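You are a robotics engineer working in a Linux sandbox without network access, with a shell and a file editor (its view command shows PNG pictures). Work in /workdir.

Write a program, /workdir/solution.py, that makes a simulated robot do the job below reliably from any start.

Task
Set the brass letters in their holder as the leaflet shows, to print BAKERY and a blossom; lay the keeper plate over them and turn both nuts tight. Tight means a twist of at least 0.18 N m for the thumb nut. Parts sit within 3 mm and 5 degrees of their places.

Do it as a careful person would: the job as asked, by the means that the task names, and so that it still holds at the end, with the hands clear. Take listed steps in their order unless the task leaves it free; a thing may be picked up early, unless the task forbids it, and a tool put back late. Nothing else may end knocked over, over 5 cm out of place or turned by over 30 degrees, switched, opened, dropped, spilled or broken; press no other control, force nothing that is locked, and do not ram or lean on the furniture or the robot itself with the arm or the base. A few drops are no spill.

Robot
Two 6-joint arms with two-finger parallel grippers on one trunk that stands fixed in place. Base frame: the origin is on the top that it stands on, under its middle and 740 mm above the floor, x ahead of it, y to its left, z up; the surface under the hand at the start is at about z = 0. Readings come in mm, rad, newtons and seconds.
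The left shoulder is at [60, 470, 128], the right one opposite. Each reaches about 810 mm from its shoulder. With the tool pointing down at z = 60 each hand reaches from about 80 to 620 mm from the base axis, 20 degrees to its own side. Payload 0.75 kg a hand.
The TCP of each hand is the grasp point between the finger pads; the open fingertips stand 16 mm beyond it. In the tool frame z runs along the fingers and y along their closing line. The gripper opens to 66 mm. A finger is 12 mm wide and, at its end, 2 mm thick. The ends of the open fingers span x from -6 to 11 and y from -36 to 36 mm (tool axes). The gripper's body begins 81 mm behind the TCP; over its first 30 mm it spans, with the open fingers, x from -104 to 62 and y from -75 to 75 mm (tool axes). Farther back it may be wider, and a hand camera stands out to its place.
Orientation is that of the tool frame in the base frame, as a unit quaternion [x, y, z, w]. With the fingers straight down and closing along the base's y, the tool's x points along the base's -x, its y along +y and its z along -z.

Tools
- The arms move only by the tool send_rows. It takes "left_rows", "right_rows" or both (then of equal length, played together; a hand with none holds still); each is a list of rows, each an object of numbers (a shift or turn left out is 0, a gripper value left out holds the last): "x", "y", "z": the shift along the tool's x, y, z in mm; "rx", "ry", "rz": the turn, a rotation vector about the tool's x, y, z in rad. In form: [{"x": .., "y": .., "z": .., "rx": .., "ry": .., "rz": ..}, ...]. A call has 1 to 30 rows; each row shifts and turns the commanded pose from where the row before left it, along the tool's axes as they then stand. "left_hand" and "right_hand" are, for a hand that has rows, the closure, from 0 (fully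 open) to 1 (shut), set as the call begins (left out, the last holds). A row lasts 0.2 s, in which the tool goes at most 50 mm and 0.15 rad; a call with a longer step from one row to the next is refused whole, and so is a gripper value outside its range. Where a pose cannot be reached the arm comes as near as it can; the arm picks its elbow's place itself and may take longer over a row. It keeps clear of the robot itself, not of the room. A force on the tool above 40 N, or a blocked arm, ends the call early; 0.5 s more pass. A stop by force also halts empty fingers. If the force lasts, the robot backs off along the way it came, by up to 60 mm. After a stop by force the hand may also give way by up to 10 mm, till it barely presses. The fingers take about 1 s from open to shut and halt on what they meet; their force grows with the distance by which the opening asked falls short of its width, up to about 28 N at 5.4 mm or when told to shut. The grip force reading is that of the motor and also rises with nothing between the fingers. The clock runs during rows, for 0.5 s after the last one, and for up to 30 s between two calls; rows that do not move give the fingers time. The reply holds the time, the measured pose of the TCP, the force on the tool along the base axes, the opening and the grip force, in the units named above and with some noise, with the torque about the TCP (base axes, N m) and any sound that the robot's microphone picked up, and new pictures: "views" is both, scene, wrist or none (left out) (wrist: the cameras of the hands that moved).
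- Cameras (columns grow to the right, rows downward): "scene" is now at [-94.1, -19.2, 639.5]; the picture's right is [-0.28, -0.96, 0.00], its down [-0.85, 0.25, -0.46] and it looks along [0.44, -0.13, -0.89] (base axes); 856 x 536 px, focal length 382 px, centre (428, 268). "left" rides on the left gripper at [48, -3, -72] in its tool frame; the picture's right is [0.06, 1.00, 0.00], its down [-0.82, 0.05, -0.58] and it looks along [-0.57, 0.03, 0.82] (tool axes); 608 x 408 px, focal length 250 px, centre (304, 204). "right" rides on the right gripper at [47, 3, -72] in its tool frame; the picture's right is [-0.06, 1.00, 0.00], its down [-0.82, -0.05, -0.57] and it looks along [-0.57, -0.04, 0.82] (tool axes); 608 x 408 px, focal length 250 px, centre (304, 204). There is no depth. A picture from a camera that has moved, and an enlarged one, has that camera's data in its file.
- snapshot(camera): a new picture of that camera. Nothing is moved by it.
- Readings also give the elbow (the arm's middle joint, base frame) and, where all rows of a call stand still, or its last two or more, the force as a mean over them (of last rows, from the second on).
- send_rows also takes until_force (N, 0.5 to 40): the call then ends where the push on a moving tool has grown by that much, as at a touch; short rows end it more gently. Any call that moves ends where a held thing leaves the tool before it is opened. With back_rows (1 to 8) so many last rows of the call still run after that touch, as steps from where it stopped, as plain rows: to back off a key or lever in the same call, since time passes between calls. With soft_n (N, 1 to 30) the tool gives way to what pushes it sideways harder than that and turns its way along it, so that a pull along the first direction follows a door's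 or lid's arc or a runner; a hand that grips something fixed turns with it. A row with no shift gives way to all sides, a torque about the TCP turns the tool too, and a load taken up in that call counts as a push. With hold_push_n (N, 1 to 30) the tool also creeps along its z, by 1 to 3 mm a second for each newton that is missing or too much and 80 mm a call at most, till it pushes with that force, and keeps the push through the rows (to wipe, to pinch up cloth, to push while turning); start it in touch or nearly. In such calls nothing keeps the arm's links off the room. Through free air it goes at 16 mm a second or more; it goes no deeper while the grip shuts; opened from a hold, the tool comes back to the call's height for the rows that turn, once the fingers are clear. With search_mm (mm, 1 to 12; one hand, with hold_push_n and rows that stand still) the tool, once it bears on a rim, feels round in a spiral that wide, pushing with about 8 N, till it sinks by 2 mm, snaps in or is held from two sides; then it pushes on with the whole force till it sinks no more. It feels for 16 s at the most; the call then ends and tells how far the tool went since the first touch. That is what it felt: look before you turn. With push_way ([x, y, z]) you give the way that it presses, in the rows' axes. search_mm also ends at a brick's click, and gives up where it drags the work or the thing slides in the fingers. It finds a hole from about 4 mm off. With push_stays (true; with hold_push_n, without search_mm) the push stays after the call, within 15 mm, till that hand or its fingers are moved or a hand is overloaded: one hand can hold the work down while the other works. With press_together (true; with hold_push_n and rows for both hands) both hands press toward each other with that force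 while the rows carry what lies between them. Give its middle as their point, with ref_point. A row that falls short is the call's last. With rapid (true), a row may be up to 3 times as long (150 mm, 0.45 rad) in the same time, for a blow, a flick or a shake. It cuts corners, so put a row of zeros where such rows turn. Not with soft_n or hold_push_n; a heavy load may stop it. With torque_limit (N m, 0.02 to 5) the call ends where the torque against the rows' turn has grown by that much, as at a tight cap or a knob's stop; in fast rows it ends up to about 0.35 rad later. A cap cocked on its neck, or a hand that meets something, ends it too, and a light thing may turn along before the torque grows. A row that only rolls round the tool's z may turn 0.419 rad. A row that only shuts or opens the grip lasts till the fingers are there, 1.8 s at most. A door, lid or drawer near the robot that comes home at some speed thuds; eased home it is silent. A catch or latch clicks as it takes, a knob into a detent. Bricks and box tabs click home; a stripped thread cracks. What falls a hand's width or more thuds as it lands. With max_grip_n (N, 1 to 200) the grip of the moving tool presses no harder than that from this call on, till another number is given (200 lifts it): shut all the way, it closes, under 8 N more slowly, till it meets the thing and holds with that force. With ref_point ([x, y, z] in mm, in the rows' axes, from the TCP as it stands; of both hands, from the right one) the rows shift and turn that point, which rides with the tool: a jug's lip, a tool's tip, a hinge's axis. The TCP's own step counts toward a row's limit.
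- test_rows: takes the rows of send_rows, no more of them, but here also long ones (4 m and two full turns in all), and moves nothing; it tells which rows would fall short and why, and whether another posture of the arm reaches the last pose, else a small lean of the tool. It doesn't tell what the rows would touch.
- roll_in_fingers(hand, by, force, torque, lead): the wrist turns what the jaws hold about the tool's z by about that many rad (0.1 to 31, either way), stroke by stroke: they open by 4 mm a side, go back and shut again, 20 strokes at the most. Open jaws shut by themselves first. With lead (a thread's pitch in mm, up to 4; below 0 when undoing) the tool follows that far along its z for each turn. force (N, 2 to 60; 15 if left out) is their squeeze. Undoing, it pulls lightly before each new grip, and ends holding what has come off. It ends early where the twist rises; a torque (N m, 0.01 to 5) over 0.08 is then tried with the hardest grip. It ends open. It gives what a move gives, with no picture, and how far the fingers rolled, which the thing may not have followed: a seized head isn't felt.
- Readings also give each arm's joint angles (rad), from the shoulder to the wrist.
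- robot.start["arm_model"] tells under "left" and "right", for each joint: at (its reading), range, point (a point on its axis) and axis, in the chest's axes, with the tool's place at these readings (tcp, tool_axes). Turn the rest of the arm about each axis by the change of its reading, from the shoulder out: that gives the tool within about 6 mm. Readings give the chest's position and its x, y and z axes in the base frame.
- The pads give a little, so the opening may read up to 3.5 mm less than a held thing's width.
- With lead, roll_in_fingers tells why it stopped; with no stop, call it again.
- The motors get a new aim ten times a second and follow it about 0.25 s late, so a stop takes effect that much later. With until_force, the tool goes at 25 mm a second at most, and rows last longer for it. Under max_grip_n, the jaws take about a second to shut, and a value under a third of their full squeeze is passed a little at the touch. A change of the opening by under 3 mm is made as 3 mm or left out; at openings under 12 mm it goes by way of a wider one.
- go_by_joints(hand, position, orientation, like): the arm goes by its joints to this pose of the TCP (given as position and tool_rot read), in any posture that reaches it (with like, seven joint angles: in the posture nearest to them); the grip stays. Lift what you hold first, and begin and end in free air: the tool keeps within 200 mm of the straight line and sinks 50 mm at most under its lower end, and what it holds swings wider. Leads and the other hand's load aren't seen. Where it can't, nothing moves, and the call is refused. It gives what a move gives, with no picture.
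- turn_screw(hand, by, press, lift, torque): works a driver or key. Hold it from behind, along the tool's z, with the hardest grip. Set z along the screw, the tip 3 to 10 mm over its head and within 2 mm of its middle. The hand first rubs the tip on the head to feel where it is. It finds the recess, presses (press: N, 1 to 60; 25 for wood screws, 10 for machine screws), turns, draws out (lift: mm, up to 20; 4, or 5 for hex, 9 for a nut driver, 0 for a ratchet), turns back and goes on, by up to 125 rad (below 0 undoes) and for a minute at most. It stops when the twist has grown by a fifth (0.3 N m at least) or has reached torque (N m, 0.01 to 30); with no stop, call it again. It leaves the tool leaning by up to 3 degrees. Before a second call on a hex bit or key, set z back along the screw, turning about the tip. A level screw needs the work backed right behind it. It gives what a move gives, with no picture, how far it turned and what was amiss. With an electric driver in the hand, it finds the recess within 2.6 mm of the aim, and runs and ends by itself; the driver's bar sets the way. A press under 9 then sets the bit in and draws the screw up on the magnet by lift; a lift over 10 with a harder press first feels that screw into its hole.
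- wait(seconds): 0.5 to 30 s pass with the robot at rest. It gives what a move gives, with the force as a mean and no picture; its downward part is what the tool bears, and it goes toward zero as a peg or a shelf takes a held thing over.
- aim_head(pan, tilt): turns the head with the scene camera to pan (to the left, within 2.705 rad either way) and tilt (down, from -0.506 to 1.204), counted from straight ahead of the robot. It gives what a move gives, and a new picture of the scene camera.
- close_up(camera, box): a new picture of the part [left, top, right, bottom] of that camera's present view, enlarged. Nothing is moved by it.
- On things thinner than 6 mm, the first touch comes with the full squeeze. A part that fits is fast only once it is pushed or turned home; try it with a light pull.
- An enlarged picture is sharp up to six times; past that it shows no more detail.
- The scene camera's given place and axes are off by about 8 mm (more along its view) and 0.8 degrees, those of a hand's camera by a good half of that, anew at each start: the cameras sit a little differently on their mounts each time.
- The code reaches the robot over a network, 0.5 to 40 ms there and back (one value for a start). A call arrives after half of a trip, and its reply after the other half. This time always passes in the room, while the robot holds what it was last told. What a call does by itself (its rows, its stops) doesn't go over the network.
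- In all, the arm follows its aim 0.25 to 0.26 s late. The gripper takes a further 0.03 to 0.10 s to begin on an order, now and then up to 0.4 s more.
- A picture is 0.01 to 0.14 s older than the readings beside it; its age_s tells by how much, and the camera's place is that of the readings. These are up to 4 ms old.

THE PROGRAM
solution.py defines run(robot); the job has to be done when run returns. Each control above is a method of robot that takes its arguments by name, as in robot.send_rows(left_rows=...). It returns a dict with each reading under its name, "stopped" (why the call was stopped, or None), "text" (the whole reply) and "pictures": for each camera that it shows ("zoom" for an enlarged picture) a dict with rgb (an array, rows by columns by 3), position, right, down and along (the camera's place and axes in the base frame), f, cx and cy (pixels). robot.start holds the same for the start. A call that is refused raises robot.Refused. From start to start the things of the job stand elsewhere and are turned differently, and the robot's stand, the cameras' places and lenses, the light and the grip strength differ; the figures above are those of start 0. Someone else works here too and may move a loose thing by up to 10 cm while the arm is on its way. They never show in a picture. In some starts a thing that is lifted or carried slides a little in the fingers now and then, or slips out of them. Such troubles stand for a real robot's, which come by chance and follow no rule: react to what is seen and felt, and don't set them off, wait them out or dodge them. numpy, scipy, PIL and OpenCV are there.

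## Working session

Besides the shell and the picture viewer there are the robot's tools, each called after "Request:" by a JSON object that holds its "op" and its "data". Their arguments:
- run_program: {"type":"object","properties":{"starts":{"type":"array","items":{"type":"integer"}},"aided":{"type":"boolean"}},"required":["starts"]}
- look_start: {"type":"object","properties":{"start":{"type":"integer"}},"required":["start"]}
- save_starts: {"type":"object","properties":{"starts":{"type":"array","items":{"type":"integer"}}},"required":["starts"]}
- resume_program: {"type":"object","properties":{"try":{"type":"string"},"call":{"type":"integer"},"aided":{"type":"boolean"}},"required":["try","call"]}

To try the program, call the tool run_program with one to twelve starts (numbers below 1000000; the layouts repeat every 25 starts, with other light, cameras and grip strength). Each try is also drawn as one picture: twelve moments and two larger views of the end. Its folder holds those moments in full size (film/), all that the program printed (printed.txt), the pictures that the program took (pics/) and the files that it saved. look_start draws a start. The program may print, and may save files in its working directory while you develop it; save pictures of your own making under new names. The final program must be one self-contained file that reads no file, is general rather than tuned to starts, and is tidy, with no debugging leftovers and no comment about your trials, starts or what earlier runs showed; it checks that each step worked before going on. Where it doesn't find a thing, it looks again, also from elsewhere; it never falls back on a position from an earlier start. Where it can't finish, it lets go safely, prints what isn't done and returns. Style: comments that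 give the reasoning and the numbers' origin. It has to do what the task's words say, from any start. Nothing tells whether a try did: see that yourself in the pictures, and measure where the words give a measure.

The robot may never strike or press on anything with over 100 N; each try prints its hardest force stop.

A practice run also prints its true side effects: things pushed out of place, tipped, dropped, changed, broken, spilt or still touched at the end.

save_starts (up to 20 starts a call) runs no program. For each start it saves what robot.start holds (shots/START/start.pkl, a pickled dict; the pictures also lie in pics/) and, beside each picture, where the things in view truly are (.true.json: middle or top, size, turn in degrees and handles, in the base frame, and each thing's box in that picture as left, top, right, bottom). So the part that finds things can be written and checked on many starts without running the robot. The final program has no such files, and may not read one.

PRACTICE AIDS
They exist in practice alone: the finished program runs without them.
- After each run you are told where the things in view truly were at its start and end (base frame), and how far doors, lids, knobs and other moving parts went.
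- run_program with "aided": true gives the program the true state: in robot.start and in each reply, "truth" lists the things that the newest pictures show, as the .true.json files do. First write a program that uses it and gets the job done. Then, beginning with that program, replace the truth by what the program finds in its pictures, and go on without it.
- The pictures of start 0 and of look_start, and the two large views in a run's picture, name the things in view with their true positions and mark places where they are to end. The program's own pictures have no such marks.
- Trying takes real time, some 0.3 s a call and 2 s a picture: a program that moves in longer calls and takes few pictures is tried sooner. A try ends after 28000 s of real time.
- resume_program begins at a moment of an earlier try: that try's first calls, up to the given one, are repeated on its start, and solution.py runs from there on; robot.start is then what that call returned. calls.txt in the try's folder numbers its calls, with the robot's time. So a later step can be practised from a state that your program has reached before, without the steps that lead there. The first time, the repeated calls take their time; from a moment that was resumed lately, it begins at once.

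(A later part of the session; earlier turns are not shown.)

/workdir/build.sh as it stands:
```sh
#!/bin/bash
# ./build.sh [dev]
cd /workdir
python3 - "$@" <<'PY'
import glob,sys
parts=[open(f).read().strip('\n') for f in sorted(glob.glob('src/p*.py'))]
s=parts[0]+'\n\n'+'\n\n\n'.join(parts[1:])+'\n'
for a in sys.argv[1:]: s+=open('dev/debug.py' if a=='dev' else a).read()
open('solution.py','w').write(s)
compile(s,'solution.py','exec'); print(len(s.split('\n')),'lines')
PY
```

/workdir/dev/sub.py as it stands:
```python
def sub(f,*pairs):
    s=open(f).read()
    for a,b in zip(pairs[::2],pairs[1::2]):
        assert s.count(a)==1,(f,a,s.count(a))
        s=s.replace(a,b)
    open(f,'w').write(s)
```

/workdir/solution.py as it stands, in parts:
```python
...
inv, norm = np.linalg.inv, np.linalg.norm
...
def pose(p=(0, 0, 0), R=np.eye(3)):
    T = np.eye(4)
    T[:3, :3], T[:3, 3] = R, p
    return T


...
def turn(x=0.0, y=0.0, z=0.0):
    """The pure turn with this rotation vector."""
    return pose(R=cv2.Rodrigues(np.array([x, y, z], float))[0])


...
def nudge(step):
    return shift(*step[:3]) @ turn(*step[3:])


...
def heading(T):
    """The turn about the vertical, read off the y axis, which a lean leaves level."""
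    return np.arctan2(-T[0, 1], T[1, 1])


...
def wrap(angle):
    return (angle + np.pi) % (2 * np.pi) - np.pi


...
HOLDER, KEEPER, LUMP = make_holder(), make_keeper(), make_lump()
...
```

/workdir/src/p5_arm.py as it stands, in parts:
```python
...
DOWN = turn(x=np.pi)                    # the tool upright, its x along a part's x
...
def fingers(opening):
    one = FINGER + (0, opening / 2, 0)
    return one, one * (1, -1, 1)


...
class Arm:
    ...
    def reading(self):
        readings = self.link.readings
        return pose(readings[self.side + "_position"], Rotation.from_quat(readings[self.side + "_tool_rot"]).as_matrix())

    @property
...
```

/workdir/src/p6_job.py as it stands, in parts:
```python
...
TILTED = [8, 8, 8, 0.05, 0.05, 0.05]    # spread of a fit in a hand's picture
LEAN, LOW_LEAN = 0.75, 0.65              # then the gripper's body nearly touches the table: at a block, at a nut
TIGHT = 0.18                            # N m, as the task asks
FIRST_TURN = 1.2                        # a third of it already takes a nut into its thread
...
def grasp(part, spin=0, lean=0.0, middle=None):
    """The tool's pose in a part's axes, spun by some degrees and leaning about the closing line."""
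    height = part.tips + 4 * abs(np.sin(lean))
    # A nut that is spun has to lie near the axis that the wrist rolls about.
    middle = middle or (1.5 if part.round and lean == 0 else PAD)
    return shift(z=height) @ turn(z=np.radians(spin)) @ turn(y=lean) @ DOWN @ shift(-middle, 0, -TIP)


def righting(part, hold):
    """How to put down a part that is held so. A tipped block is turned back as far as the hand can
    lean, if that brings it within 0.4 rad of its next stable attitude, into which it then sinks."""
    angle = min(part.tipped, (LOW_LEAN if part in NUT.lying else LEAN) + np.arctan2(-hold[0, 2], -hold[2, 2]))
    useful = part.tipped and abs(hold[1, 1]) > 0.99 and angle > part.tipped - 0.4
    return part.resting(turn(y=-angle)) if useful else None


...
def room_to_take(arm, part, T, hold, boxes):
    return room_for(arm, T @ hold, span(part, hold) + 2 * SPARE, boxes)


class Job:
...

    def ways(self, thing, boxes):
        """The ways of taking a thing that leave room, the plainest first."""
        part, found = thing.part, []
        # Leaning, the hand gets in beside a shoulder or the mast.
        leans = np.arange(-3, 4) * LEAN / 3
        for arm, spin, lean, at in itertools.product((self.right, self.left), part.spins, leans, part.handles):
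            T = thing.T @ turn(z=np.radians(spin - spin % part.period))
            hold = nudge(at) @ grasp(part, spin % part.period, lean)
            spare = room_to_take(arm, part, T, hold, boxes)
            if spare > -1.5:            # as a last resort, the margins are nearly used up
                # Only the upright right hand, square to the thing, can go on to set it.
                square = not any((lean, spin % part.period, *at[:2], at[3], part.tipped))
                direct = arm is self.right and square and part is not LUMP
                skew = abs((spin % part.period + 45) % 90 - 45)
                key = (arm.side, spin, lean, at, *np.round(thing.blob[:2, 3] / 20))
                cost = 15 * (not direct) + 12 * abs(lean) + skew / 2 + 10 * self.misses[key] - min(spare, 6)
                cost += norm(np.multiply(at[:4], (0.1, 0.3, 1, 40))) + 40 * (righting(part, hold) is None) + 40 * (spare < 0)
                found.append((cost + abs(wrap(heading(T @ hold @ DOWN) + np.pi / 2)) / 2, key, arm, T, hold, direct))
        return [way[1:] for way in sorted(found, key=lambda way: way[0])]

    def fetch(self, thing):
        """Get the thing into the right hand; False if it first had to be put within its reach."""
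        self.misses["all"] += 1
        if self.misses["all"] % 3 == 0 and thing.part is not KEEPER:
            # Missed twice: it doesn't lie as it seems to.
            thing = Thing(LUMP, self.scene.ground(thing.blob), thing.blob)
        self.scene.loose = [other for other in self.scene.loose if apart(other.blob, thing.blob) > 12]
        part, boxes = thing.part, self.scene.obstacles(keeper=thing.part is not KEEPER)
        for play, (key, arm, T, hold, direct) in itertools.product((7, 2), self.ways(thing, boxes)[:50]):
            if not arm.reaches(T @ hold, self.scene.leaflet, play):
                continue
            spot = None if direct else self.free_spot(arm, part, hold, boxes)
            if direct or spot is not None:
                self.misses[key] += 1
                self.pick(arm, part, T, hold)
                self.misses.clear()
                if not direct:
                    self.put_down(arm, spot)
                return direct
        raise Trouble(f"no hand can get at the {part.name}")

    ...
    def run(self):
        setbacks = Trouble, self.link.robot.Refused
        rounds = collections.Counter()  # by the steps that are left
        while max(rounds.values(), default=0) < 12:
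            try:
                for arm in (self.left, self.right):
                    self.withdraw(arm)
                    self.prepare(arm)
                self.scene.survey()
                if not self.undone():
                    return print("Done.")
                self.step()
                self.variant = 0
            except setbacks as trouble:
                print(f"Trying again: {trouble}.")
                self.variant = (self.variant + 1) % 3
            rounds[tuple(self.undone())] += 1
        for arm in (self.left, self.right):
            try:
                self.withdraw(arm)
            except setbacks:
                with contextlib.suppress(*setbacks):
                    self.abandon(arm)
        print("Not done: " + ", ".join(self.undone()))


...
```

```bash
cd /workdir
cp -r src src_055; ./build.sh && awk 'length>120{print FILENAME": "FNR": "length}' src/p*.py; python3 - <<'E'
import ast,re,collections
s=open('solution.py').read(); t=ast.parse(s)
names=set()
for n in ast.walk(t):
    if isinstance(n,(ast.FunctionDef,ast.ClassDef)): names.add(n.name)
    if isinstance(n,ast.Name) and isinstance(n.ctx,ast.Store): names.add(n.id)
    if isinstance(n,ast.Attribute) and isinstance(n.ctx,ast.Store): names.add(n.attr)
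    if isinstance(n,ast.arg): names.add(n.arg)
loads=collections.Counter()
for n in ast.walk(t):
    if isinstance(n,ast.Name) and isinstance(n.ctx,ast.Load): loads[n.id]+=1
    if isinstance(n,ast.Attribute) and isinstance(n.ctx,ast.Load): loads[n.attr]+=1
print([n for n in names if not loads[n]])
print(re.findall(r'.*\b(?:trial|start \d|run \d|earlier run|seen in|observed|practice|debug)\b.*',s))
E
python3 -m pyflakes solution.py 2>&1 | head -3; for f in src/p*.py; do awk 'length>120' $f; done
```

```text
1561 lines
src/p5_arm.py: 75: 121
src/p6_job.py: 224: 125
src/p6_job.py: 444: 121
['__init__', '_']
[]
python3.13: No module named pyflakes
        return pose(readings[self.side + "_position"], Rotation.from_quat(readings[self.side + "_tool_rot"]).as_matrix())
                cost += norm(np.multiply(at[:4], (0.1, 0.3, 1, 40))) + 40 * (righting(part, hold) is None) + 40 * (spare < 0)
        facing = turn(z=np.clip(-np.pi / 2 - 0.15 * self.variant, last + FIRST_TURN, first) - heading(self.scene.holder))
```

```bash
cd /workdir && cat > /tmp/e.py <<'E'
exec(open('dev/sub.py').read())
sub('src/p5_arm.py',
'''        readings = self.link.readings
        return pose(readings[self.side + "_position"], Rotation.from_quat(readings[self.side + "_tool_rot"]).as_matrix())
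''','''        position, quaternion = (self.link.readings[self.side + name] for name in ("_position", "_tool_rot"))
        return pose(position, Rotation.from_quat(quaternion).as_matrix())
''')
s=open('src/p6_job.py').read()
a=s.index('    def ways(self'); b=s.index('    def fetch(')
s=s[:a]+'''    def ways(self, thing, boxes):
        """The ways of taking a thing that leave room, the plainest first."""
        part, found = thing.part, []
        # Leaning, the hand gets in beside a shoulder or the mast.
        leans = np.arange(-3, 4) * LEAN / 3
        for arm, spin, lean, at in itertools.product((self.right, self.left), part.spins, leans, part.handles):
            own = spin % part.period    # the rest of the spin leaves the part as it is
            T, hold = thing.T @ turn(z=np.radians(spin - own)), nudge(at) @ grasp(part, own, lean)
            spare = room_to_take(arm, part, T, hold, boxes)
            if spare < -1.5:
                continue
            # Only the upright right hand, square to the thing, can go on to set it.
            direct = arm is self.right and part is not LUMP and not any((lean, own, *at[:2], at[3], part.tipped))
            key = (arm.side, spin, lean, at, *np.round(thing.blob[:2, 3] / 20))
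            # Costs count as millimetres of room; what costs 40 is a last resort.
            costs = (15 * (not direct), 12 * abs(lean), abs((own + 45) % 90 - 45) / 2, 10 * self.misses[key],
                     norm(np.multiply(at[:4], (0.1, 0.3, 1, 40))), abs(wrap(heading(T @ hold @ DOWN) + np.pi / 2)) / 2,
                     40 * (righting(part, hold) is None), 40 * (spare < 0), -min(spare, 6))
            found.append((sum(costs), key, arm, T, hold, direct))
        return [way[1:] for way in sorted(found, key=lambda way: way[0])]

'''+s[b:]
open('src/p6_job.py','w').write(s)
sub('src/p6_job.py',
'''        facing = turn(z=np.clip(-np.pi / 2 - 0.15 * self.variant, last + FIRST_TURN, first) - heading(self.scene.holder))
''','''        # Along the row, the glyphs show between the fingers.
        along = np.clip(-np.pi / 2 - 0.15 * self.variant, last + FIRST_TURN, first)
        facing = turn(z=along - heading(self.scene.holder))
''',
'''        setbacks = Trouble, self.link.robot.Refused
''','''        setbacks = Trouble, self.link.robot.Refused, ValueError, cv2.error  # the last two: a fit that ran wild
''',
'''LEAN, LOW_LEAN = 0.75, 0.65              # then''','''LEAN, LOW_LEAN = 0.75, 0.65             # then''')
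E
python3 /tmp/e.py; ./build.sh; awk 'length>120' solution.py; cp solution.py /tmp/clean_056.py
```

```text
1564 lines
```

Request:
{"op": "run_program", "data": {"starts": [112,113,114,115,116,117,118,119,120,121,122,124]}}

```text
start 112: the program ran to its end; ended at 1323 s after 811 calls; force stops 0; side effects: none; picture: runs/056_start112/film.png
truly, at the start (base frame, mm): letter b block middle [223.0, 257.0, 12.0], turned -64.0 degrees; letter a block middle [54.0, -280.0, 12.0], turned 107.0 degrees; letter k block middle [220.0, 135.0, 12.0], turned -65.0 degrees; letter e block middle [135.0, 196.0, 12.0], turned -153.0 degrees; letter r block middle [363.0, -153.0, 12.0], turned 17.0 degrees; letter y block middle [73.0, 355.0, 12.0], turned 146.0 degrees; blossom block middle [299.0, -373.0, 12.0], turned -130.0 degrees; keeper plate middle [265.0, -108.0, 17.0], turned -97.0 degrees; thumb nut middle [136.0, 132.0, 5.0], turned 72.0 degrees; thumb nut middle [202.0, -356.0, 5.0], turned -128.0 degrees; keeper rest middle [265.0, -108.0, 7.0], turned -97.0 degrees; leaflet middle [509.0, -63.0, 133.0], turned -85.0 degrees; type holder middle [160.0, -110.0, 20.0], turned -90.0 degrees; letter p block middle [70.0, 80.0, 12.0], turned -86.0 degrees; letter f block middle [80.0, -380.0, 12.0], turned -85.0 degrees; gold foil reel middle [560.0, -440.0, 50.0], turned 90.0 degrees
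truly, at the end (base frame, mm): letter b block middle [159.0, -171.0, 26.0], turned -90.0 degrees; letter a block middle [159.0, -152.0, 26.0], turned -90.0 degrees; letter k block middle [159.0, -131.0, 26.0], turned -90.0 degrees; letter e block middle [159.0, -112.0, 26.0], turned -90.0 degrees; letter r block middle [159.0, -93.0, 26.0], turned -90.0 degrees; letter y block middle [159.0, -73.0, 26.0], turned -90.0 degrees; blossom block middle [159.0, -53.0, 26.0], turned -90.0 degrees; keeper plate middle [159.0, -110.0, 24.0], turned -90.0 degrees; thumb nut middle [159.0, -8.0, 32.0], turned 164.0 degrees; thumb nut middle [159.0, -213.0, 32.0], turned -152.0 degrees; cake slice blank right side middle [217.0, 643.0, 1.0], turned to -0.0 degrees (shut 90.0, open 0.0); letter f block middle [80.0, -380.0, 12.0], turned -85.0 degrees; cake slice blank right ear middle [109.0, 610.0, 1.0], turned to -0.0 degrees (shut 107.0, open 0.0); cake slice blank middle [207.0, 700.0, 1.0], turned -90.0 degrees; silver foil reel middle [540.0, -520.0, 30.0], turned 90.0 degrees; gold foil reel middle [560.0, -440.0, 50.0], turned 90.0 degrees
truly, parts that move: cake slice blank right side turns from 90 (shut) to 0 (open) degrees: -0 at the start, -0 to -0 on the way, -0 at the end; cake slice blank right ear turns from 107 (shut) to 0 (open) degrees: -0 at the start, -0 to -0 on the way, -0 at the end
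Trying again: the left arm can't reach there.
Trying again: the left arm can't reach there.
Done.

start 113: the program ran to its end; ended at 1372 s after 842 calls; force stops 0; side effects: none; picture: runs/056_start113/film.png
truly, at the start (base frame, mm): letter b block middle [150.0, 193.0, 12.0], turned -45.0 degrees; letter a block middle [241.0, -248.0, 12.0], turned -23.0 degrees; letter k block middle [163.0, 69.0, 12.0], turned 51.0 degrees; letter e block middle [128.0, 249.0, 12.0], turned 104.0 degrees; letter r block middle [7.0, -187.0, 12.0], turned -4.0 degrees; letter y block middle [263.0, 151.0, 12.0], turned -96.0 degrees; blossom block middle [153.0, -314.0, 12.0], turned -127.0 degrees; keeper plate middle [221.0, -82.0, 17.0], turned -92.0 degrees; thumb nut middle [34.0, 146.0, 5.0], turned 145.0 degrees; thumb nut middle [178.0, -386.0, 5.0], turned 12.0 degrees; leaflet middle [395.0, -142.0, 133.0], turned -87.0 degrees; keeper rest middle [221.0, -82.0, 7.0], turned -92.0 degrees; type holder middle [110.0, -110.0, 20.0], turned -90.0 degrees; letter p block middle [20.0, 80.0, 12.0], turned -86.0 degrees; gold foil reel middle [510.0, -440.0, 50.0], turned 90.0 degrees; silver foil reel middle [490.0, -520.0, 30.0], turned 90.0 degrees
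truly, at the end (base frame, mm): letter b block middle [109.0, -170.0, 26.0], turned -90.0 degrees; letter a block middle [109.0, -151.0, 26.0], turned -90.0 degrees; letter k block middle [109.0, -131.0, 26.0], turned -90.0 degrees; letter e block middle [109.0, -112.0, 26.0], turned -90.0 degrees; letter r block middle [109.0, -93.0, 26.0], turned -90.0 degrees; letter y block middle [109.0, -73.0, 26.0], turned -90.0 degrees; blossom block middle [109.0, -53.0, 26.0], turned -90.0 degrees; keeper plate middle [109.0, -110.0, 24.0], turned -90.0 degrees; thumb nut middle [109.0, -8.0, 32.0], turned 138.0 degrees; thumb nut middle [109.0, -213.0, 32.0], turned 55.0 degrees; cake slice blank right side middle [168.0, 642.0, 1.0], turned to -0.0 degrees (shut 90.0, open 0.0); silver foil reel middle [490.0, -520.0, 30.0], turned 90.0 degrees; gold foil reel middle [510.0, -440.0, 50.0], turned 90.0 degrees; leaflet middle [459.0, 700.0, 133.0], turned -90.0 degrees; cake slice blank right ear middle [59.0, 610.0, 1.0], turned to -0.0 degrees (shut 107.0, open 0.0); letter f block middle [30.0, -380.0, 12.0], turned -85.0 degrees
truly, parts that move: cake slice blank right ear turns from 107 (shut) to 0 (open) degrees: -0 at the start, -0 to -0 on the way, -0 at the end; cake slice blank right side turns from 90 (shut) to 0 (open) degrees: -0 at the start, -0 to -0 on the way, -0 at the end
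Done.

start 114: the program ran to its end; ended at 1306 s after 741 calls; force stops 0; side effects: none; picture: runs/056_start114/film.png
truly, at the start (base frame, mm): letter b block middle [165.0, 238.0, 12.0], turned 40.0 degrees; letter a block middle [301.0, -363.0, 12.0], turned 16.0 degrees; letter k block middle [165.0, 154.0, 12.0], turned -177.0 degrees; letter e block middle [325.0, 92.0, 12.0], turned 87.0 degrees; letter r block middle [259.0, -266.0, 12.0], turned 3.0 degrees; letter y block middle [12.0, 341.0, 12.0], turned -44.0 degrees; blossom block middle [45.0, -287.0, 12.0], turned -172.0 degrees; keeper plate middle [251.0, -23.0, 17.0], turned -95.0 degrees; thumb nut middle [328.0, -81.0, 5.0], turned 19.0 degrees; thumb nut middle [228.0, -338.0, 5.0], turned 45.0 degrees; keeper rest middle [251.0, -23.0, 7.0], turned -95.0 degrees; leaflet middle [474.0, -123.0, 133.0], turned -87.0 degrees; type holder middle [160.0, -60.0, 20.0], turned -90.0 degrees; gold foil reel middle [560.0, -390.0, 50.0], turned 90.0 degrees; letter p block middle [70.0, 130.0, 12.0], turned -86.0 degrees; letter f block middle [80.0, -330.0, 12.0], turned -85.0 degrees
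truly, at the end (base frame, mm): letter b block middle [159.0, -121.0, 26.0], turned -90.0 degrees; letter a block middle [159.0, -102.0, 26.0], turned -90.0 degrees; letter k block middle [159.0, -81.0, 26.0], turned -90.0 degrees; letter e block middle [159.0, -62.0, 26.0], turned -90.0 degrees; letter r block middle [159.0, -43.0, 26.0], turned -90.0 degrees; letter y block middle [159.0, -23.0, 26.0], turned -90.0 degrees; blossom block middle [159.0, -3.0, 26.0], turned -90.0 degrees; keeper plate middle [159.0, -60.0, 24.0], turned -90.0 degrees; thumb nut middle [159.0, 42.0, 32.0], turned -60.0 degrees; thumb nut middle [159.0, -163.0, 32.0], turned 26.0 degrees; cake slice blank right side middle [217.0, 693.0, 1.0], turned to -0.0 degrees (shut 90.0, open 0.0); letter f block middle [80.0, -330.0, 12.0], turned -85.0 degrees; cake slice blank right ear middle [109.0, 660.0, 1.0], turned to -0.0 degrees (shut 107.0, open 0.0); silver foil reel middle [540.0, -470.0, 30.0], turned 90.0 degrees; gold foil reel middle [560.0, -390.0, 50.0], turned 90.0 degrees; brown slice lid middle [307.0, -759.0, 16.0], turned -170.0 degrees
truly, parts that move: cake slice blank right side turns from 90 (shut) to 0 (open) degrees: -0 at the start, -0 to -0 on the way, -0 at the end; cake slice blank right ear turns from 107 (shut) to 0 (open) degrees: -0 at the start, -0 to -0 on the way, -0 at the end
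Trying again: the K is not where it was.
Done.

start 115: the program ran to its end; ended at 1260 s after 762 calls; force stops 0; side effects: none; picture: runs/056_start115/film.png
truly, at the start (base frame, mm): letter b block middle [221.0, 98.0, 12.0], turned 98.0 degrees; letter a block middle [-62.0, -54.0, 12.0], turned -167.0 degrees; letter k block middle [45.0, 220.0, 12.0], turned -53.0 degrees; letter e block middle [183.0, -14.0, 12.0], turned -163.0 degrees; letter r block middle [209.0, -389.0, 12.0], turned -139.0 degrees; letter y block middle [210.0, 193.0, 12.0], turned 31.0 degrees; blossom block middle [162.0, -246.0, 12.0], turned -56.0 degrees; keeper plate middle [254.0, -46.0, 17.0], turned -89.0 degrees; thumb nut middle [322.0, 153.0, 5.0], turned -37.0 degrees; thumb nut middle [-31.0, -332.0, 5.0], turned -57.0 degrees; leaflet middle [437.0, -117.0, 133.0], turned -96.0 degrees; keeper rest middle [254.0, -46.0, 7.0], turned -89.0 degrees; type holder middle [110.0, -60.0, 20.0], turned -90.0 degrees; letter p block middle [20.0, 130.0, 12.0], turned -86.0 degrees; gold foil reel middle [510.0, -390.0, 50.0], turned 90.0 degrees; letter f block middle [30.0, -330.0, 12.0], turned -85.0 degrees
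truly, at the end (base frame, mm): letter b block middle [110.0, -121.0, 26.0], turned -90.0 degrees; letter a block middle [109.0, -102.0, 26.0], turned -90.0 degrees; letter k block middle [109.0, -81.0, 26.0], turned -90.0 degrees; letter e block middle [109.0, -62.0, 26.0], turned -90.0 degrees; letter r block middle [109.0, -43.0, 26.0], turned -90.0 degrees; letter y block middle [109.0, -24.0, 26.0], turned -90.0 degrees; blossom block middle [109.0, -4.0, 26.0], turned -90.0 degrees; keeper plate middle [109.0, -60.0, 24.0], turned -90.0 degrees; thumb nut middle [109.0, 42.0, 32.0], turned 36.0 degrees; thumb nut middle [109.0, -163.0, 32.0], turned -79.0 degrees; silver foil reel middle [490.0, -470.0, 30.0], turned 90.0 degrees; gold foil reel middle [510.0, -390.0, 50.0], turned 90.0 degrees; cake slice blank right side middle [167.0, 693.0, 1.0], turned to -0.0 degrees (shut 90.0, open 0.0); letter f block middle [30.0, -330.0, 12.0], turned -85.0 degrees; cake slice blank right ear middle [59.0, 660.0, 1.0], turned to -0.0 degrees (shut 107.0, open 0.0); brown slice lid middle [257.0, -759.0, 16.0], turned -170.0 degrees
truly, parts that move: cake slice blank right side turns from 90 (shut) to 0 (open) degrees: -0 at the start, -0 to -0 on the way, -0 at the end; cake slice blank right ear turns from 107 (shut) to 0 (open) degrees: -0 at the start, -0 to -0 on the way, -0 at the end
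Trying again: the R is not where it was.
Done.

start 116: the program ran to its end; ended at 1140 s after 640 calls; force stops 0; side effects: none; picture: runs/056_start116/film.png
truly, at the start (base frame, mm): letter b block middle [44.0, 220.0, 12.0], turned -90.0 degrees; letter a block middle [236.0, -286.0, 12.0], turned 82.0 degrees; letter k block middle [41.0, 120.0, 12.0], turned -59.0 degrees; letter e block middle [98.0, 128.0, 12.0], turned 132.0 degrees; letter r block middle [233.0, -93.0, 12.0], turned 170.0 degrees; letter y block middle [129.0, 79.0, 12.0], turned -108.0 degrees; blossom block middle [234.0, -388.0, 12.0], turned 157.0 degrees; keeper plate middle [317.0, -151.0, 17.0], turned -98.0 degrees; thumb nut middle [281.0, 184.0, 5.0], turned 113.0 degrees; thumb nut middle [215.0, -452.0, 5.0], turned 15.0 degrees; keeper rest middle [317.0, -151.0, 7.0], turned -98.0 degrees; leaflet middle [487.0, -28.0, 133.0], turned -92.0 degrees; type holder middle [160.0, -110.0, 20.0], turned -90.0 degrees; letter p block middle [70.0, 80.0, 12.0], turned -86.0 degrees; letter f block middle [80.0, -380.0, 12.0], turned -85.0 degrees; gold foil reel middle [560.0, -440.0, 50.0], turned 90.0 degrees
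truly, at the end (base frame, mm): letter b block middle [159.0, -171.0, 26.0], turned -90.0 degrees; letter a block middle [159.0, -152.0, 26.0], turned -90.0 degrees; letter k block middle [159.0, -131.0, 26.0], turned -90.0 degrees; letter e block middle [159.0, -112.0, 26.0], turned -90.0 degrees; letter r block middle [159.0, -93.0, 26.0], turned -90.0 degrees; letter y block middle [159.0, -74.0, 26.0], turned -90.0 degrees; blossom block middle [159.0, -54.0, 26.0], turned 91.0 degrees; keeper plate middle [159.0, -111.0, 24.0], turned -90.0 degrees; thumb nut middle [159.0, -8.0, 32.0], turned -180.0 degrees; thumb nut middle [159.0, -213.0, 32.0], turned 71.0 degrees; cake slice blank right side middle [218.0, 642.0, 1.0], turned to -0.0 degrees (shut 90.0, open 0.0); letter f block middle [80.0, -380.0, 12.0], turned -85.0 degrees; cake slice blank right ear middle [109.0, 610.0, 1.0], turned to -0.0 degrees (shut 107.0, open 0.0); cake slice blank middle [208.0, 700.0, 1.0], turned -90.0 degrees; silver foil reel middle [540.0, -520.0, 30.0], turned 90.0 degrees; gold foil reel middle [560.0, -440.0, 50.0], turned 90.0 degrees
truly, parts that move: cake slice blank right side turns from 90 (shut) to 0 (open) degrees: -0 at the start, -0 to -0 on the way, -0 at the end; cake slice blank right ear turns from 107 (shut) to 0 (open) degrees: -0 at the start, -0 to -0 on the way, -0 at the end
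Done.

start 117: the program ran to its end; ended at 1237 s after 707 calls; force stops 0; side effects: none; picture: runs/056_start117/film.png
truly, at the start (base frame, mm): letter b block middle [143.0, 83.0, 12.0], turned -89.0 degrees; letter a block middle [278.0, -331.0, 12.0], turned 171.0 degrees; letter k block middle [-1.0, 114.0, 12.0], turned -107.0 degrees; letter e block middle [265.0, 93.0, 12.0], turned -64.0 degrees; letter r block middle [-2.0, -189.0, 12.0], turned 89.0 degrees; letter y block middle [49.0, 169.0, 12.0], turned 80.0 degrees; blossom block middle [50.0, -124.0, 12.0], turned -148.0 degrees; keeper plate middle [268.0, -110.0, 17.0], turned -90.0 degrees; thumb nut middle [315.0, 240.0, 5.0], turned 103.0 degrees; thumb nut middle [131.0, -311.0, 5.0], turned -63.0 degrees; leaflet middle [487.0, -128.0, 133.0], turned -94.0 degrees; keeper rest middle [268.0, -110.0, 7.0], turned -90.0 degrees; type holder middle [160.0, -110.0, 20.0], turned -90.0 degrees; letter p block middle [70.0, 80.0, 12.0], turned -86.0 degrees; letter f block middle [80.0, -380.0, 12.0], turned -85.0 degrees; gold foil reel middle [560.0, -440.0, 50.0], turned 90.0 degrees
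truly, at the end (base frame, mm): letter b block middle [159.0, -171.0, 26.0], turned -90.0 degrees; letter a block middle [159.0, -152.0, 26.0], turned -90.0 degrees; letter k block middle [159.0, -131.0, 26.0], turned -90.0 degrees; letter e block middle [159.0, -112.0, 26.0], turned -90.0 degrees; letter r block middle [159.0, -93.0, 26.0], turned -90.0 degrees; letter y block middle [159.0, -74.0, 26.0], turned -90.0 degrees; blossom block middle [159.0, -54.0, 26.0], turned -90.0 degrees; keeper plate middle [160.0, -111.0, 24.0], turned -90.0 degrees; thumb nut middle [159.0, -8.0, 32.0], turned 174.0 degrees; thumb nut middle [159.0, -213.0, 32.0], turned -112.0 degrees; cake slice blank right side middle [218.0, 642.0, 1.0], turned to -0.0 degrees (shut 90.0, open 0.0); letter f block middle [80.0, -380.0, 12.0], turned -85.0 degrees; cake slice blank right ear middle [109.0, 610.0, 1.0], turned to -0.0 degrees (shut 107.0, open 0.0); silver foil reel middle [540.0, -520.0, 30.0], turned 90.0 degrees; gold foil reel middle [560.0, -440.0, 50.0], turned 90.0 degrees; leaflet middle [509.0, 700.0, 133.0], turned -90.0 degrees
truly, parts that move: cake slice blank right side turns from 90 (shut) to 0 (open) degrees: -0 at the start, -0 to -0 on the way, -0 at the end; cake slice blank right ear turns from 107 (shut) to 0 (open) degrees: -0 at the start, -0 to -0 on the way, -0 at the end
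Trying again: the nut is not where it was.
Done.

start 118: the program ran to its end; ended at 1217 s after 703 calls; force stops 0; side effects: none; picture: runs/056_start118/film.png
truly, at the start (base frame, mm): letter b block middle [230.0, -37.0, 12.0], turned 87.0 degrees; letter a block middle [36.0, -94.0, 12.0], turned -90.0 degrees; letter k block middle [54.0, 273.0, 12.0], turned 37.0 degrees; letter e block middle [82.0, 192.0, 12.0], turned 113.0 degrees; letter r block middle [226.0, -336.0, 12.0], turned -66.0 degrees; letter y block middle [31.0, 190.0, 12.0], turned -143.0 degrees; blossom block middle [28.0, -279.0, 12.0], turned 54.0 degrees; keeper plate middle [323.0, -108.0, 17.0], turned -82.0 degrees; thumb nut middle [217.0, 200.0, 5.0], turned -121.0 degrees; thumb nut middle [84.0, -279.0, 5.0], turned 116.0 degrees; keeper rest middle [323.0, -108.0, 7.0], turned -82.0 degrees; leaflet middle [496.0, -131.0, 133.0], turned -93.0 degrees; gold foil reel middle [560.0, -440.0, 50.0], turned 90.0 degrees; type holder middle [160.0, -110.0, 20.0], turned -90.0 degrees; letter p block middle [70.0, 80.0, 12.0], turned -86.0 degrees; silver foil reel middle [540.0, -520.0, 30.0], turned 90.0 degrees
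truly, at the end (base frame, mm): letter b block middle [159.0, -170.0, 26.0], turned -90.0 degrees; letter a block middle [159.0, -152.0, 26.0], turned -90.0 degrees; letter k block middle [159.0, -131.0, 26.0], turned -90.0 degrees; letter e block middle [159.0, -112.0, 26.0], turned -90.0 degrees; letter r block middle [159.0, -93.0, 26.0], turned -90.0 degrees; letter y block middle [159.0, -73.0, 26.0], turned -90.0 degrees; blossom block middle [159.0, -53.0, 26.0], turned 90.0 degrees; keeper plate middle [159.0, -111.0, 24.0], turned -90.0 degrees; thumb nut middle [159.0, -8.0, 32.0], turned -49.0 degrees; thumb nut middle [159.0, -213.0, 32.0], turned 92.0 degrees; cake slice blank right side middle [217.0, 643.0, 1.0], turned to -0.0 degrees (shut 90.0, open 0.0); letter f block middle [80.0, -380.0, 12.0], turned -85.0 degrees; cake slice blank right ear middle [109.0, 610.0, 1.0], turned to -0.0 degrees (shut 107.0, open 0.0); cake slice blank middle [207.0, 700.0, 1.0], turned -90.0 degrees; silver foil reel middle [540.0, -520.0, 30.0], turned 90.0 degrees; gold foil reel middle [560.0, -440.0, 50.0], turned 90.0 degrees
truly, parts that move: cake slice blank right side turns from 90 (shut) to 0 (open) degrees: -0 at the start, -0 to -0 on the way, -0 at the end; cake slice blank right ear turns from 107 (shut) to 0 (open) degrees: -0 at the start, -0 to -0 on the way, -0 at the end
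Trying again: the right arm stopped in row 6 (right hand): the held thing left the tool.
Done.

start 119: the program ran to its end; ended at 1067 s after 623 calls; force stops 0; side effects: none; picture: runs/056_start119/film.png
truly, at the start (base frame, mm): letter b block middle [253.0, -47.0, 12.0], turned -100.0 degrees; letter a block middle [205.0, -274.0, 12.0], turned 168.0 degrees; letter k block middle [189.0, 154.0, 12.0], turned 7.0 degrees; letter e block middle [53.0, -123.0, 12.0], turned -92.0 degrees; letter r block middle [1.0, -123.0, 12.0], turned -20.0 degrees; letter y block middle [22.0, 145.0, 12.0], turned -156.0 degrees; blossom block middle [422.0, -348.0, 12.0], turned 50.0 degrees; keeper plate middle [276.0, -214.0, 17.0], turned -93.0 degrees; thumb nut middle [185.0, 233.0, 5.0], turned 121.0 degrees; thumb nut middle [218.0, -396.0, 5.0], turned -154.0 degrees; leaflet middle [509.0, -45.0, 133.0], turned -91.0 degrees; keeper rest middle [276.0, -214.0, 7.0], turned -93.0 degrees; type holder middle [160.0, -110.0, 20.0], turned -90.0 degrees; letter p block middle [70.0, 80.0, 12.0], turned -86.0 degrees; letter f block middle [80.0, -380.0, 12.0], turned -85.0 degrees; gold foil reel middle [560.0, -440.0, 50.0], turned 90.0 degrees
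truly, at the end (base frame, mm): letter b block middle [159.0, -171.0, 26.0], turned -90.0 degrees; letter a block middle [159.0, -152.0, 26.0], turned -90.0 degrees; letter k block middle [159.0, -131.0, 26.0], turned -90.0 degrees; letter e block middle [159.0, -112.0, 26.0], turned -90.0 degrees; letter r block middle [159.0, -93.0, 26.0], turned -90.0 degrees; letter y block middle [159.0, -73.0, 26.0], turned -90.0 degrees; blossom block middle [159.0, -54.0, 26.0], turned -90.0 degrees; keeper plate middle [159.0, -110.0, 24.0], turned -90.0 degrees; thumb nut middle [159.0, -8.0, 32.0], turned -166.0 degrees; thumb nut middle [159.0, -213.0, 32.0], turned -153.0 degrees; cake slice blank right side middle [217.0, 643.0, 1.0], turned to -0.0 degrees (shut 90.0, open 0.0); letter f block middle [80.0, -380.0, 12.0], turned -85.0 degrees; cake slice blank right ear middle [109.0, 610.0, 1.0], turned to -0.0 degrees (shut 107.0, open 0.0); cake slice blank middle [207.0, 700.0, 1.0], turned -90.0 degrees; silver foil reel middle [540.0, -520.0, 30.0], turned 90.0 degrees; keeper rest middle [275.0, -214.0, 7.0], turned -93.0 degrees
truly, parts that move: cake slice blank right side turns from 90 (shut) to 0 (open) degrees: -0 at the start, -0 to -0 on the way, -0 at the end; cake slice blank right ear turns from 107 (shut) to 0 (open) degrees: -0 at the start, -0 to -0 on the way, -0 at the end
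Done.

start 120: the program ran to its end; ended at 1349 s after 811 calls; force stops 0; side effects: none; picture: runs/056_start120/film.png
truly, at the start (base frame, mm): letter b block middle [37.0, 127.0, 12.0], turned -28.0 degrees; letter a block middle [-14.0, -137.0, 12.0], turned 26.0 degrees; letter k block middle [119.0, 140.0, 12.0], turned 152.0 degrees; letter e block middle [238.0, 115.0, 12.0], turned -21.0 degrees; letter r block middle [18.0, -270.0, 12.0], turned -163.0 degrees; letter y block middle [128.0, 310.0, 12.0], turned 104.0 degrees; blossom block middle [257.0, -381.0, 12.0], turned 114.0 degrees; keeper plate middle [276.0, -171.0, 17.0], turned -81.0 degrees; thumb nut middle [120.0, 221.0, 5.0], turned 145.0 degrees; thumb nut middle [184.0, -340.0, 5.0], turned -23.0 degrees; leaflet middle [482.0, -66.0, 133.0], turned -82.0 degrees; type holder middle [160.0, -110.0, 20.0], turned -90.0 degrees; keeper rest middle [276.0, -171.0, 7.0], turned -81.0 degrees; letter p block middle [70.0, 80.0, 12.0], turned -86.0 degrees; letter f block middle [80.0, -380.0, 12.0], turned -85.0 degrees; gold foil reel middle [560.0, -440.0, 50.0], turned 90.0 degrees
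truly, at the end (base frame, mm): letter b block middle [159.0, -171.0, 26.0], turned -90.0 degrees; letter a block middle [159.0, -152.0, 26.0], turned -90.0 degrees; letter k block middle [159.0, -131.0, 26.0], turned -90.0 degrees; letter e block middle [159.0, -112.0, 26.0], turned -90.0 degrees; letter r block middle [159.0, -93.0, 26.0], turned -90.0 degrees; letter y block middle [159.0, -73.0, 26.0], turned -90.0 degrees; blossom block middle [159.0, -53.0, 26.0], turned 90.0 degrees; keeper plate middle [159.0, -112.0, 24.0], turned -90.0 degrees; thumb nut middle [159.0, -8.0, 32.0], turned -121.0 degrees; thumb nut middle [159.0, -213.0, 32.0], turned -45.0 degrees; cake slice blank right side middle [218.0, 642.0, 1.0], turned to -0.0 degrees (shut 90.0, open 0.0); letter f block middle [80.0, -380.0, 12.0], turned -85.0 degrees; cake slice blank right ear middle [109.0, 610.0, 1.0], turned to -0.0 degrees (shut 107.0, open 0.0); silver foil reel middle [540.0, -520.0, 30.0], turned 90.0 degrees; gold foil reel middle [560.0, -440.0, 50.0], turned 90.0 degrees; leaflet middle [509.0, 700.0, 133.0], turned -90.0 degrees
truly, parts that move: cake slice blank right side turns from 90 (shut) to 0 (open) degrees: -0 at the start, -0 to -0 on the way, -0 at the end; cake slice blank right ear turns from 107 (shut) to 0 (open) degrees: -0 at the start, -0 to -0 on the way, -0 at the end
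Trying again: the K is not where it was.
Trying again: the right arm stopped in row 7 (right hand): the held thing left the tool.
Trying again: the keeper is not where it was.
Done.

start 121: the program ran to its end; ended at 1368 s after 787 calls; force stops 0; side effects: none; picture: runs/056_start121/film.png
truly, at the start (base frame, mm): letter b block middle [208.0, 184.0, 12.0], turned 46.0 degrees; letter a block middle [143.0, -361.0, 12.0], turned -61.0 degrees; letter k block middle [97.0, 188.0, 12.0], turned 122.0 degrees; letter e block middle [4.0, 138.0, 12.0], turned 153.0 degrees; letter r block middle [270.0, -263.0, 12.0], turned 119.0 degrees; letter y block middle [312.0, 173.0, 12.0], turned 118.0 degrees; blossom block middle [21.0, -212.0, 12.0], turned 134.0 degrees; keeper plate middle [273.0, -61.0, 17.0], turned -78.0 degrees; thumb nut middle [264.0, 101.0, 5.0], turned 60.0 degrees; thumb nut middle [75.0, -200.0, 5.0], turned -48.0 degrees; leaflet middle [510.0, -173.0, 133.0], turned -94.0 degrees; keeper rest middle [273.0, -61.0, 7.0], turned -78.0 degrees; type holder middle [160.0, -110.0, 20.0], turned -90.0 degrees; gold foil reel middle [560.0, -440.0, 50.0], turned 90.0 degrees; letter p block middle [70.0, 80.0, 12.0], turned -86.0 degrees; letter f block middle [80.0, -380.0, 12.0], turned -85.0 degrees
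truly, at the end (base frame, mm): letter b block middle [159.0, -171.0, 26.0], turned -90.0 degrees; letter a block middle [159.0, -152.0, 26.0], turned -90.0 degrees; letter k block middle [159.0, -131.0, 26.0], turned -90.0 degrees; letter e block middle [159.0, -112.0, 26.0], turned -90.0 degrees; letter r block middle [159.0, -93.0, 26.0], turned -90.0 degrees; letter y block middle [159.0, -73.0, 26.0], turned -90.0 degrees; blossom block middle [159.0, -54.0, 26.0], turned 90.0 degrees; keeper plate middle [160.0, -110.0, 24.0], turned -90.0 degrees; thumb nut middle [160.0, -8.0, 32.0], turned 133.0 degrees; thumb nut middle [159.0, -213.0, 32.0], turned -67.0 degrees; cake slice blank right side middle [218.0, 642.0, 1.0], turned to -0.0 degrees (shut 90.0, open 0.0); letter f block middle [80.0, -380.0, 12.0], turned -85.0 degrees; cake slice blank middle [208.0, 700.0, 1.0], turned -90.0 degrees; silver foil reel middle [540.0, -520.0, 30.0], turned 90.0 degrees; gold foil reel middle [560.0, -440.0, 50.0], turned 90.0 degrees; leaflet middle [509.0, 700.0, 133.0], turned -90.0 degrees
truly, parts that move: cake slice blank right side turns from 90 (shut) to 0 (open) degrees: -0 at the start, -0 to -0 on the way, -0 at the end; cake slice blank heel wall turns from 90 (shut) to 0 (open) degrees: -0 at the start, -0 to -0 on the way, -0 at the end
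Done.

start 122: the program ran to its end; ended at 1284 s after 744 calls; force stops 0; side effects: none; picture: runs/056_start122/film.png
truly, at the start (base frame, mm): letter b block middle [34.0, 143.0, 12.0], turned 31.0 degrees; letter a block middle [213.0, -463.0, 12.0], turned 71.0 degrees; letter k block middle [110.0, 184.0, 12.0], turned -101.0 degrees; letter e block middle [309.0, 40.0, 12.0], turned 3.0 degrees; letter r block middle [230.0, -230.0, 12.0], turned 114.0 degrees; letter y block middle [7.0, 86.0, 12.0], turned 124.0 degrees; blossom block middle [314.0, -211.0, 12.0], turned 68.0 degrees; keeper plate middle [248.0, -78.0, 17.0], turned -88.0 degrees; thumb nut middle [264.0, 171.0, 5.0], turned 28.0 degrees; thumb nut middle [265.0, -348.0, 5.0], turned -77.0 degrees; leaflet middle [499.0, -112.0, 133.0], turned -96.0 degrees; keeper rest middle [248.0, -78.0, 7.0], turned -88.0 degrees; type holder middle [160.0, -110.0, 20.0], turned -90.0 degrees; letter p block middle [70.0, 80.0, 12.0], turned -86.0 degrees; letter f block middle [80.0, -380.0, 12.0], turned -85.0 degrees; gold foil reel middle [560.0, -440.0, 50.0], turned 90.0 degrees
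truly, at the end (base frame, mm): letter b block middle [159.0, -171.0, 26.0], turned -90.0 degrees; letter a block middle [159.0, -152.0, 26.0], turned -90.0 degrees; letter k block middle [159.0, -131.0, 26.0], turned -90.0 degrees; letter e block middle [159.0, -112.0, 26.0], turned -90.0 degrees; letter r block middle [159.0, -93.0, 26.0], turned -90.0 degrees; letter y block middle [159.0, -73.0, 26.0], turned -89.0 degrees; blossom block middle [159.0, -53.0, 26.0], turned 91.0 degrees; keeper plate middle [158.0, -112.0, 24.0], turned -90.0 degrees; thumb nut middle [159.0, -8.0, 32.0], turned 100.0 degrees; thumb nut middle [159.0, -213.0, 32.0], turned -98.0 degrees; cake slice blank right side middle [217.0, 643.0, 1.0], turned to -0.0 degrees (shut 90.0, open 0.0); letter f block middle [80.0, -380.0, 12.0], turned -85.0 degrees; cake slice blank right ear middle [109.0, 610.0, 1.0], turned to -0.0 degrees (shut 107.0, open 0.0); cake slice blank middle [207.0, 700.0, 1.0], turned -90.0 degrees; silver foil reel middle [540.0, -520.0, 30.0], turned 90.0 degrees; gold foil reel middle [560.0, -440.0, 50.0], turned 90.0 degrees
truly, parts that move: cake slice blank right side turns from 90 (shut) to 0 (open) degrees: -0 at the start, -0 to -0 on the way, -0 at the end; cake slice blank right ear turns from 107 (shut) to 0 (open) degrees: -0 at the start, -0 to -0 on the way, -0 at the end
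Done.

start 124: the program ran to its end; ended at 1994 s after 1157 calls; force stops 0; side effects: none; picture: runs/056_start124/film.png
truly, at the start (base frame, mm): letter b block middle [318.0, 43.0, 12.0], turned 79.0 degrees; letter a block middle [184.0, -332.0, 12.0], turned 35.0 degrees; letter k block middle [36.0, 259.0, 12.0], turned -133.0 degrees; letter e block middle [187.0, 96.0, 12.0], turned -23.0 degrees; letter r block middle [112.0, -339.0, 12.0], turned 38.0 degrees; letter y block middle [302.0, -91.0, 12.0], turned -35.0 degrees; blossom block middle [200.0, -402.0, 12.0], turned 37.0 degrees; keeper plate middle [203.0, -162.0, 17.0], turned -85.0 degrees; thumb nut middle [201.0, 281.0, 5.0], turned -24.0 degrees; thumb nut middle [-41.0, -163.0, 5.0], turned -3.0 degrees; leaflet middle [477.0, -51.0, 133.0], turned -90.0 degrees; gold foil reel middle [510.0, -390.0, 50.0], turned 90.0 degrees; silver foil reel middle [490.0, -470.0, 30.0], turned 90.0 degrees; keeper rest middle [203.0, -162.0, 7.0], turned -85.0 degrees; type holder middle [110.0, -60.0, 20.0], turned -90.0 degrees; letter p block middle [20.0, 130.0, 12.0], turned -86.0 degrees
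truly, at the end (base frame, mm): letter b block middle [110.0, -120.0, 26.0], turned -90.0 degrees; letter a block middle [110.0, -102.0, 26.0], turned -90.0 degrees; letter k block middle [110.0, -81.0, 26.0], turned -90.0 degrees; letter e block middle [110.0, -62.0, 26.0], turned -90.0 degrees; letter r block middle [110.0, -43.0, 26.0], turned -90.0 degrees; letter y block middle [110.0, -23.0, 26.0], turned -90.0 degrees; blossom block middle [110.0, -3.0, 26.0], turned 90.0 degrees; keeper plate middle [110.0, -60.0, 24.0], turned -90.0 degrees; thumb nut middle [110.0, 42.0, 32.0], turned 55.0 degrees; thumb nut middle [109.0, -163.0, 32.0], turned -26.0 degrees; silver foil reel middle [490.0, -470.0, 30.0], turned 90.0 degrees; gold foil reel middle [510.0, -390.0, 50.0], turned 90.0 degrees; cake slice blank right side middle [168.0, 692.0, 1.0], turned to -0.0 degrees (shut 90.0, open 0.0); letter f block middle [30.0, -330.0, 12.0], turned -85.0 degrees; cake slice blank right ear middle [59.0, 660.0, 1.0], turned to -0.0 degrees (shut 107.0, open 0.0); brown slice lid middle [257.0, -759.0, 16.0], turned -170.0 degrees
truly, parts that move: cake slice blank right side turns from 90 (shut) to 0 (open) degrees: -0 at the start, -0 to -0 on the way, -0 at the end; cake slice blank right ear turns from 107 (shut) to 0 (open) degrees: -0 at the start, -0 to -0 on the way, -0 at the end
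Trying again: the K is not where it was.
Trying again: the nut doesn't get tight.
Trying again: the nut doesn't get tight.
Trying again: the nut doesn't get tight.
Done.
```

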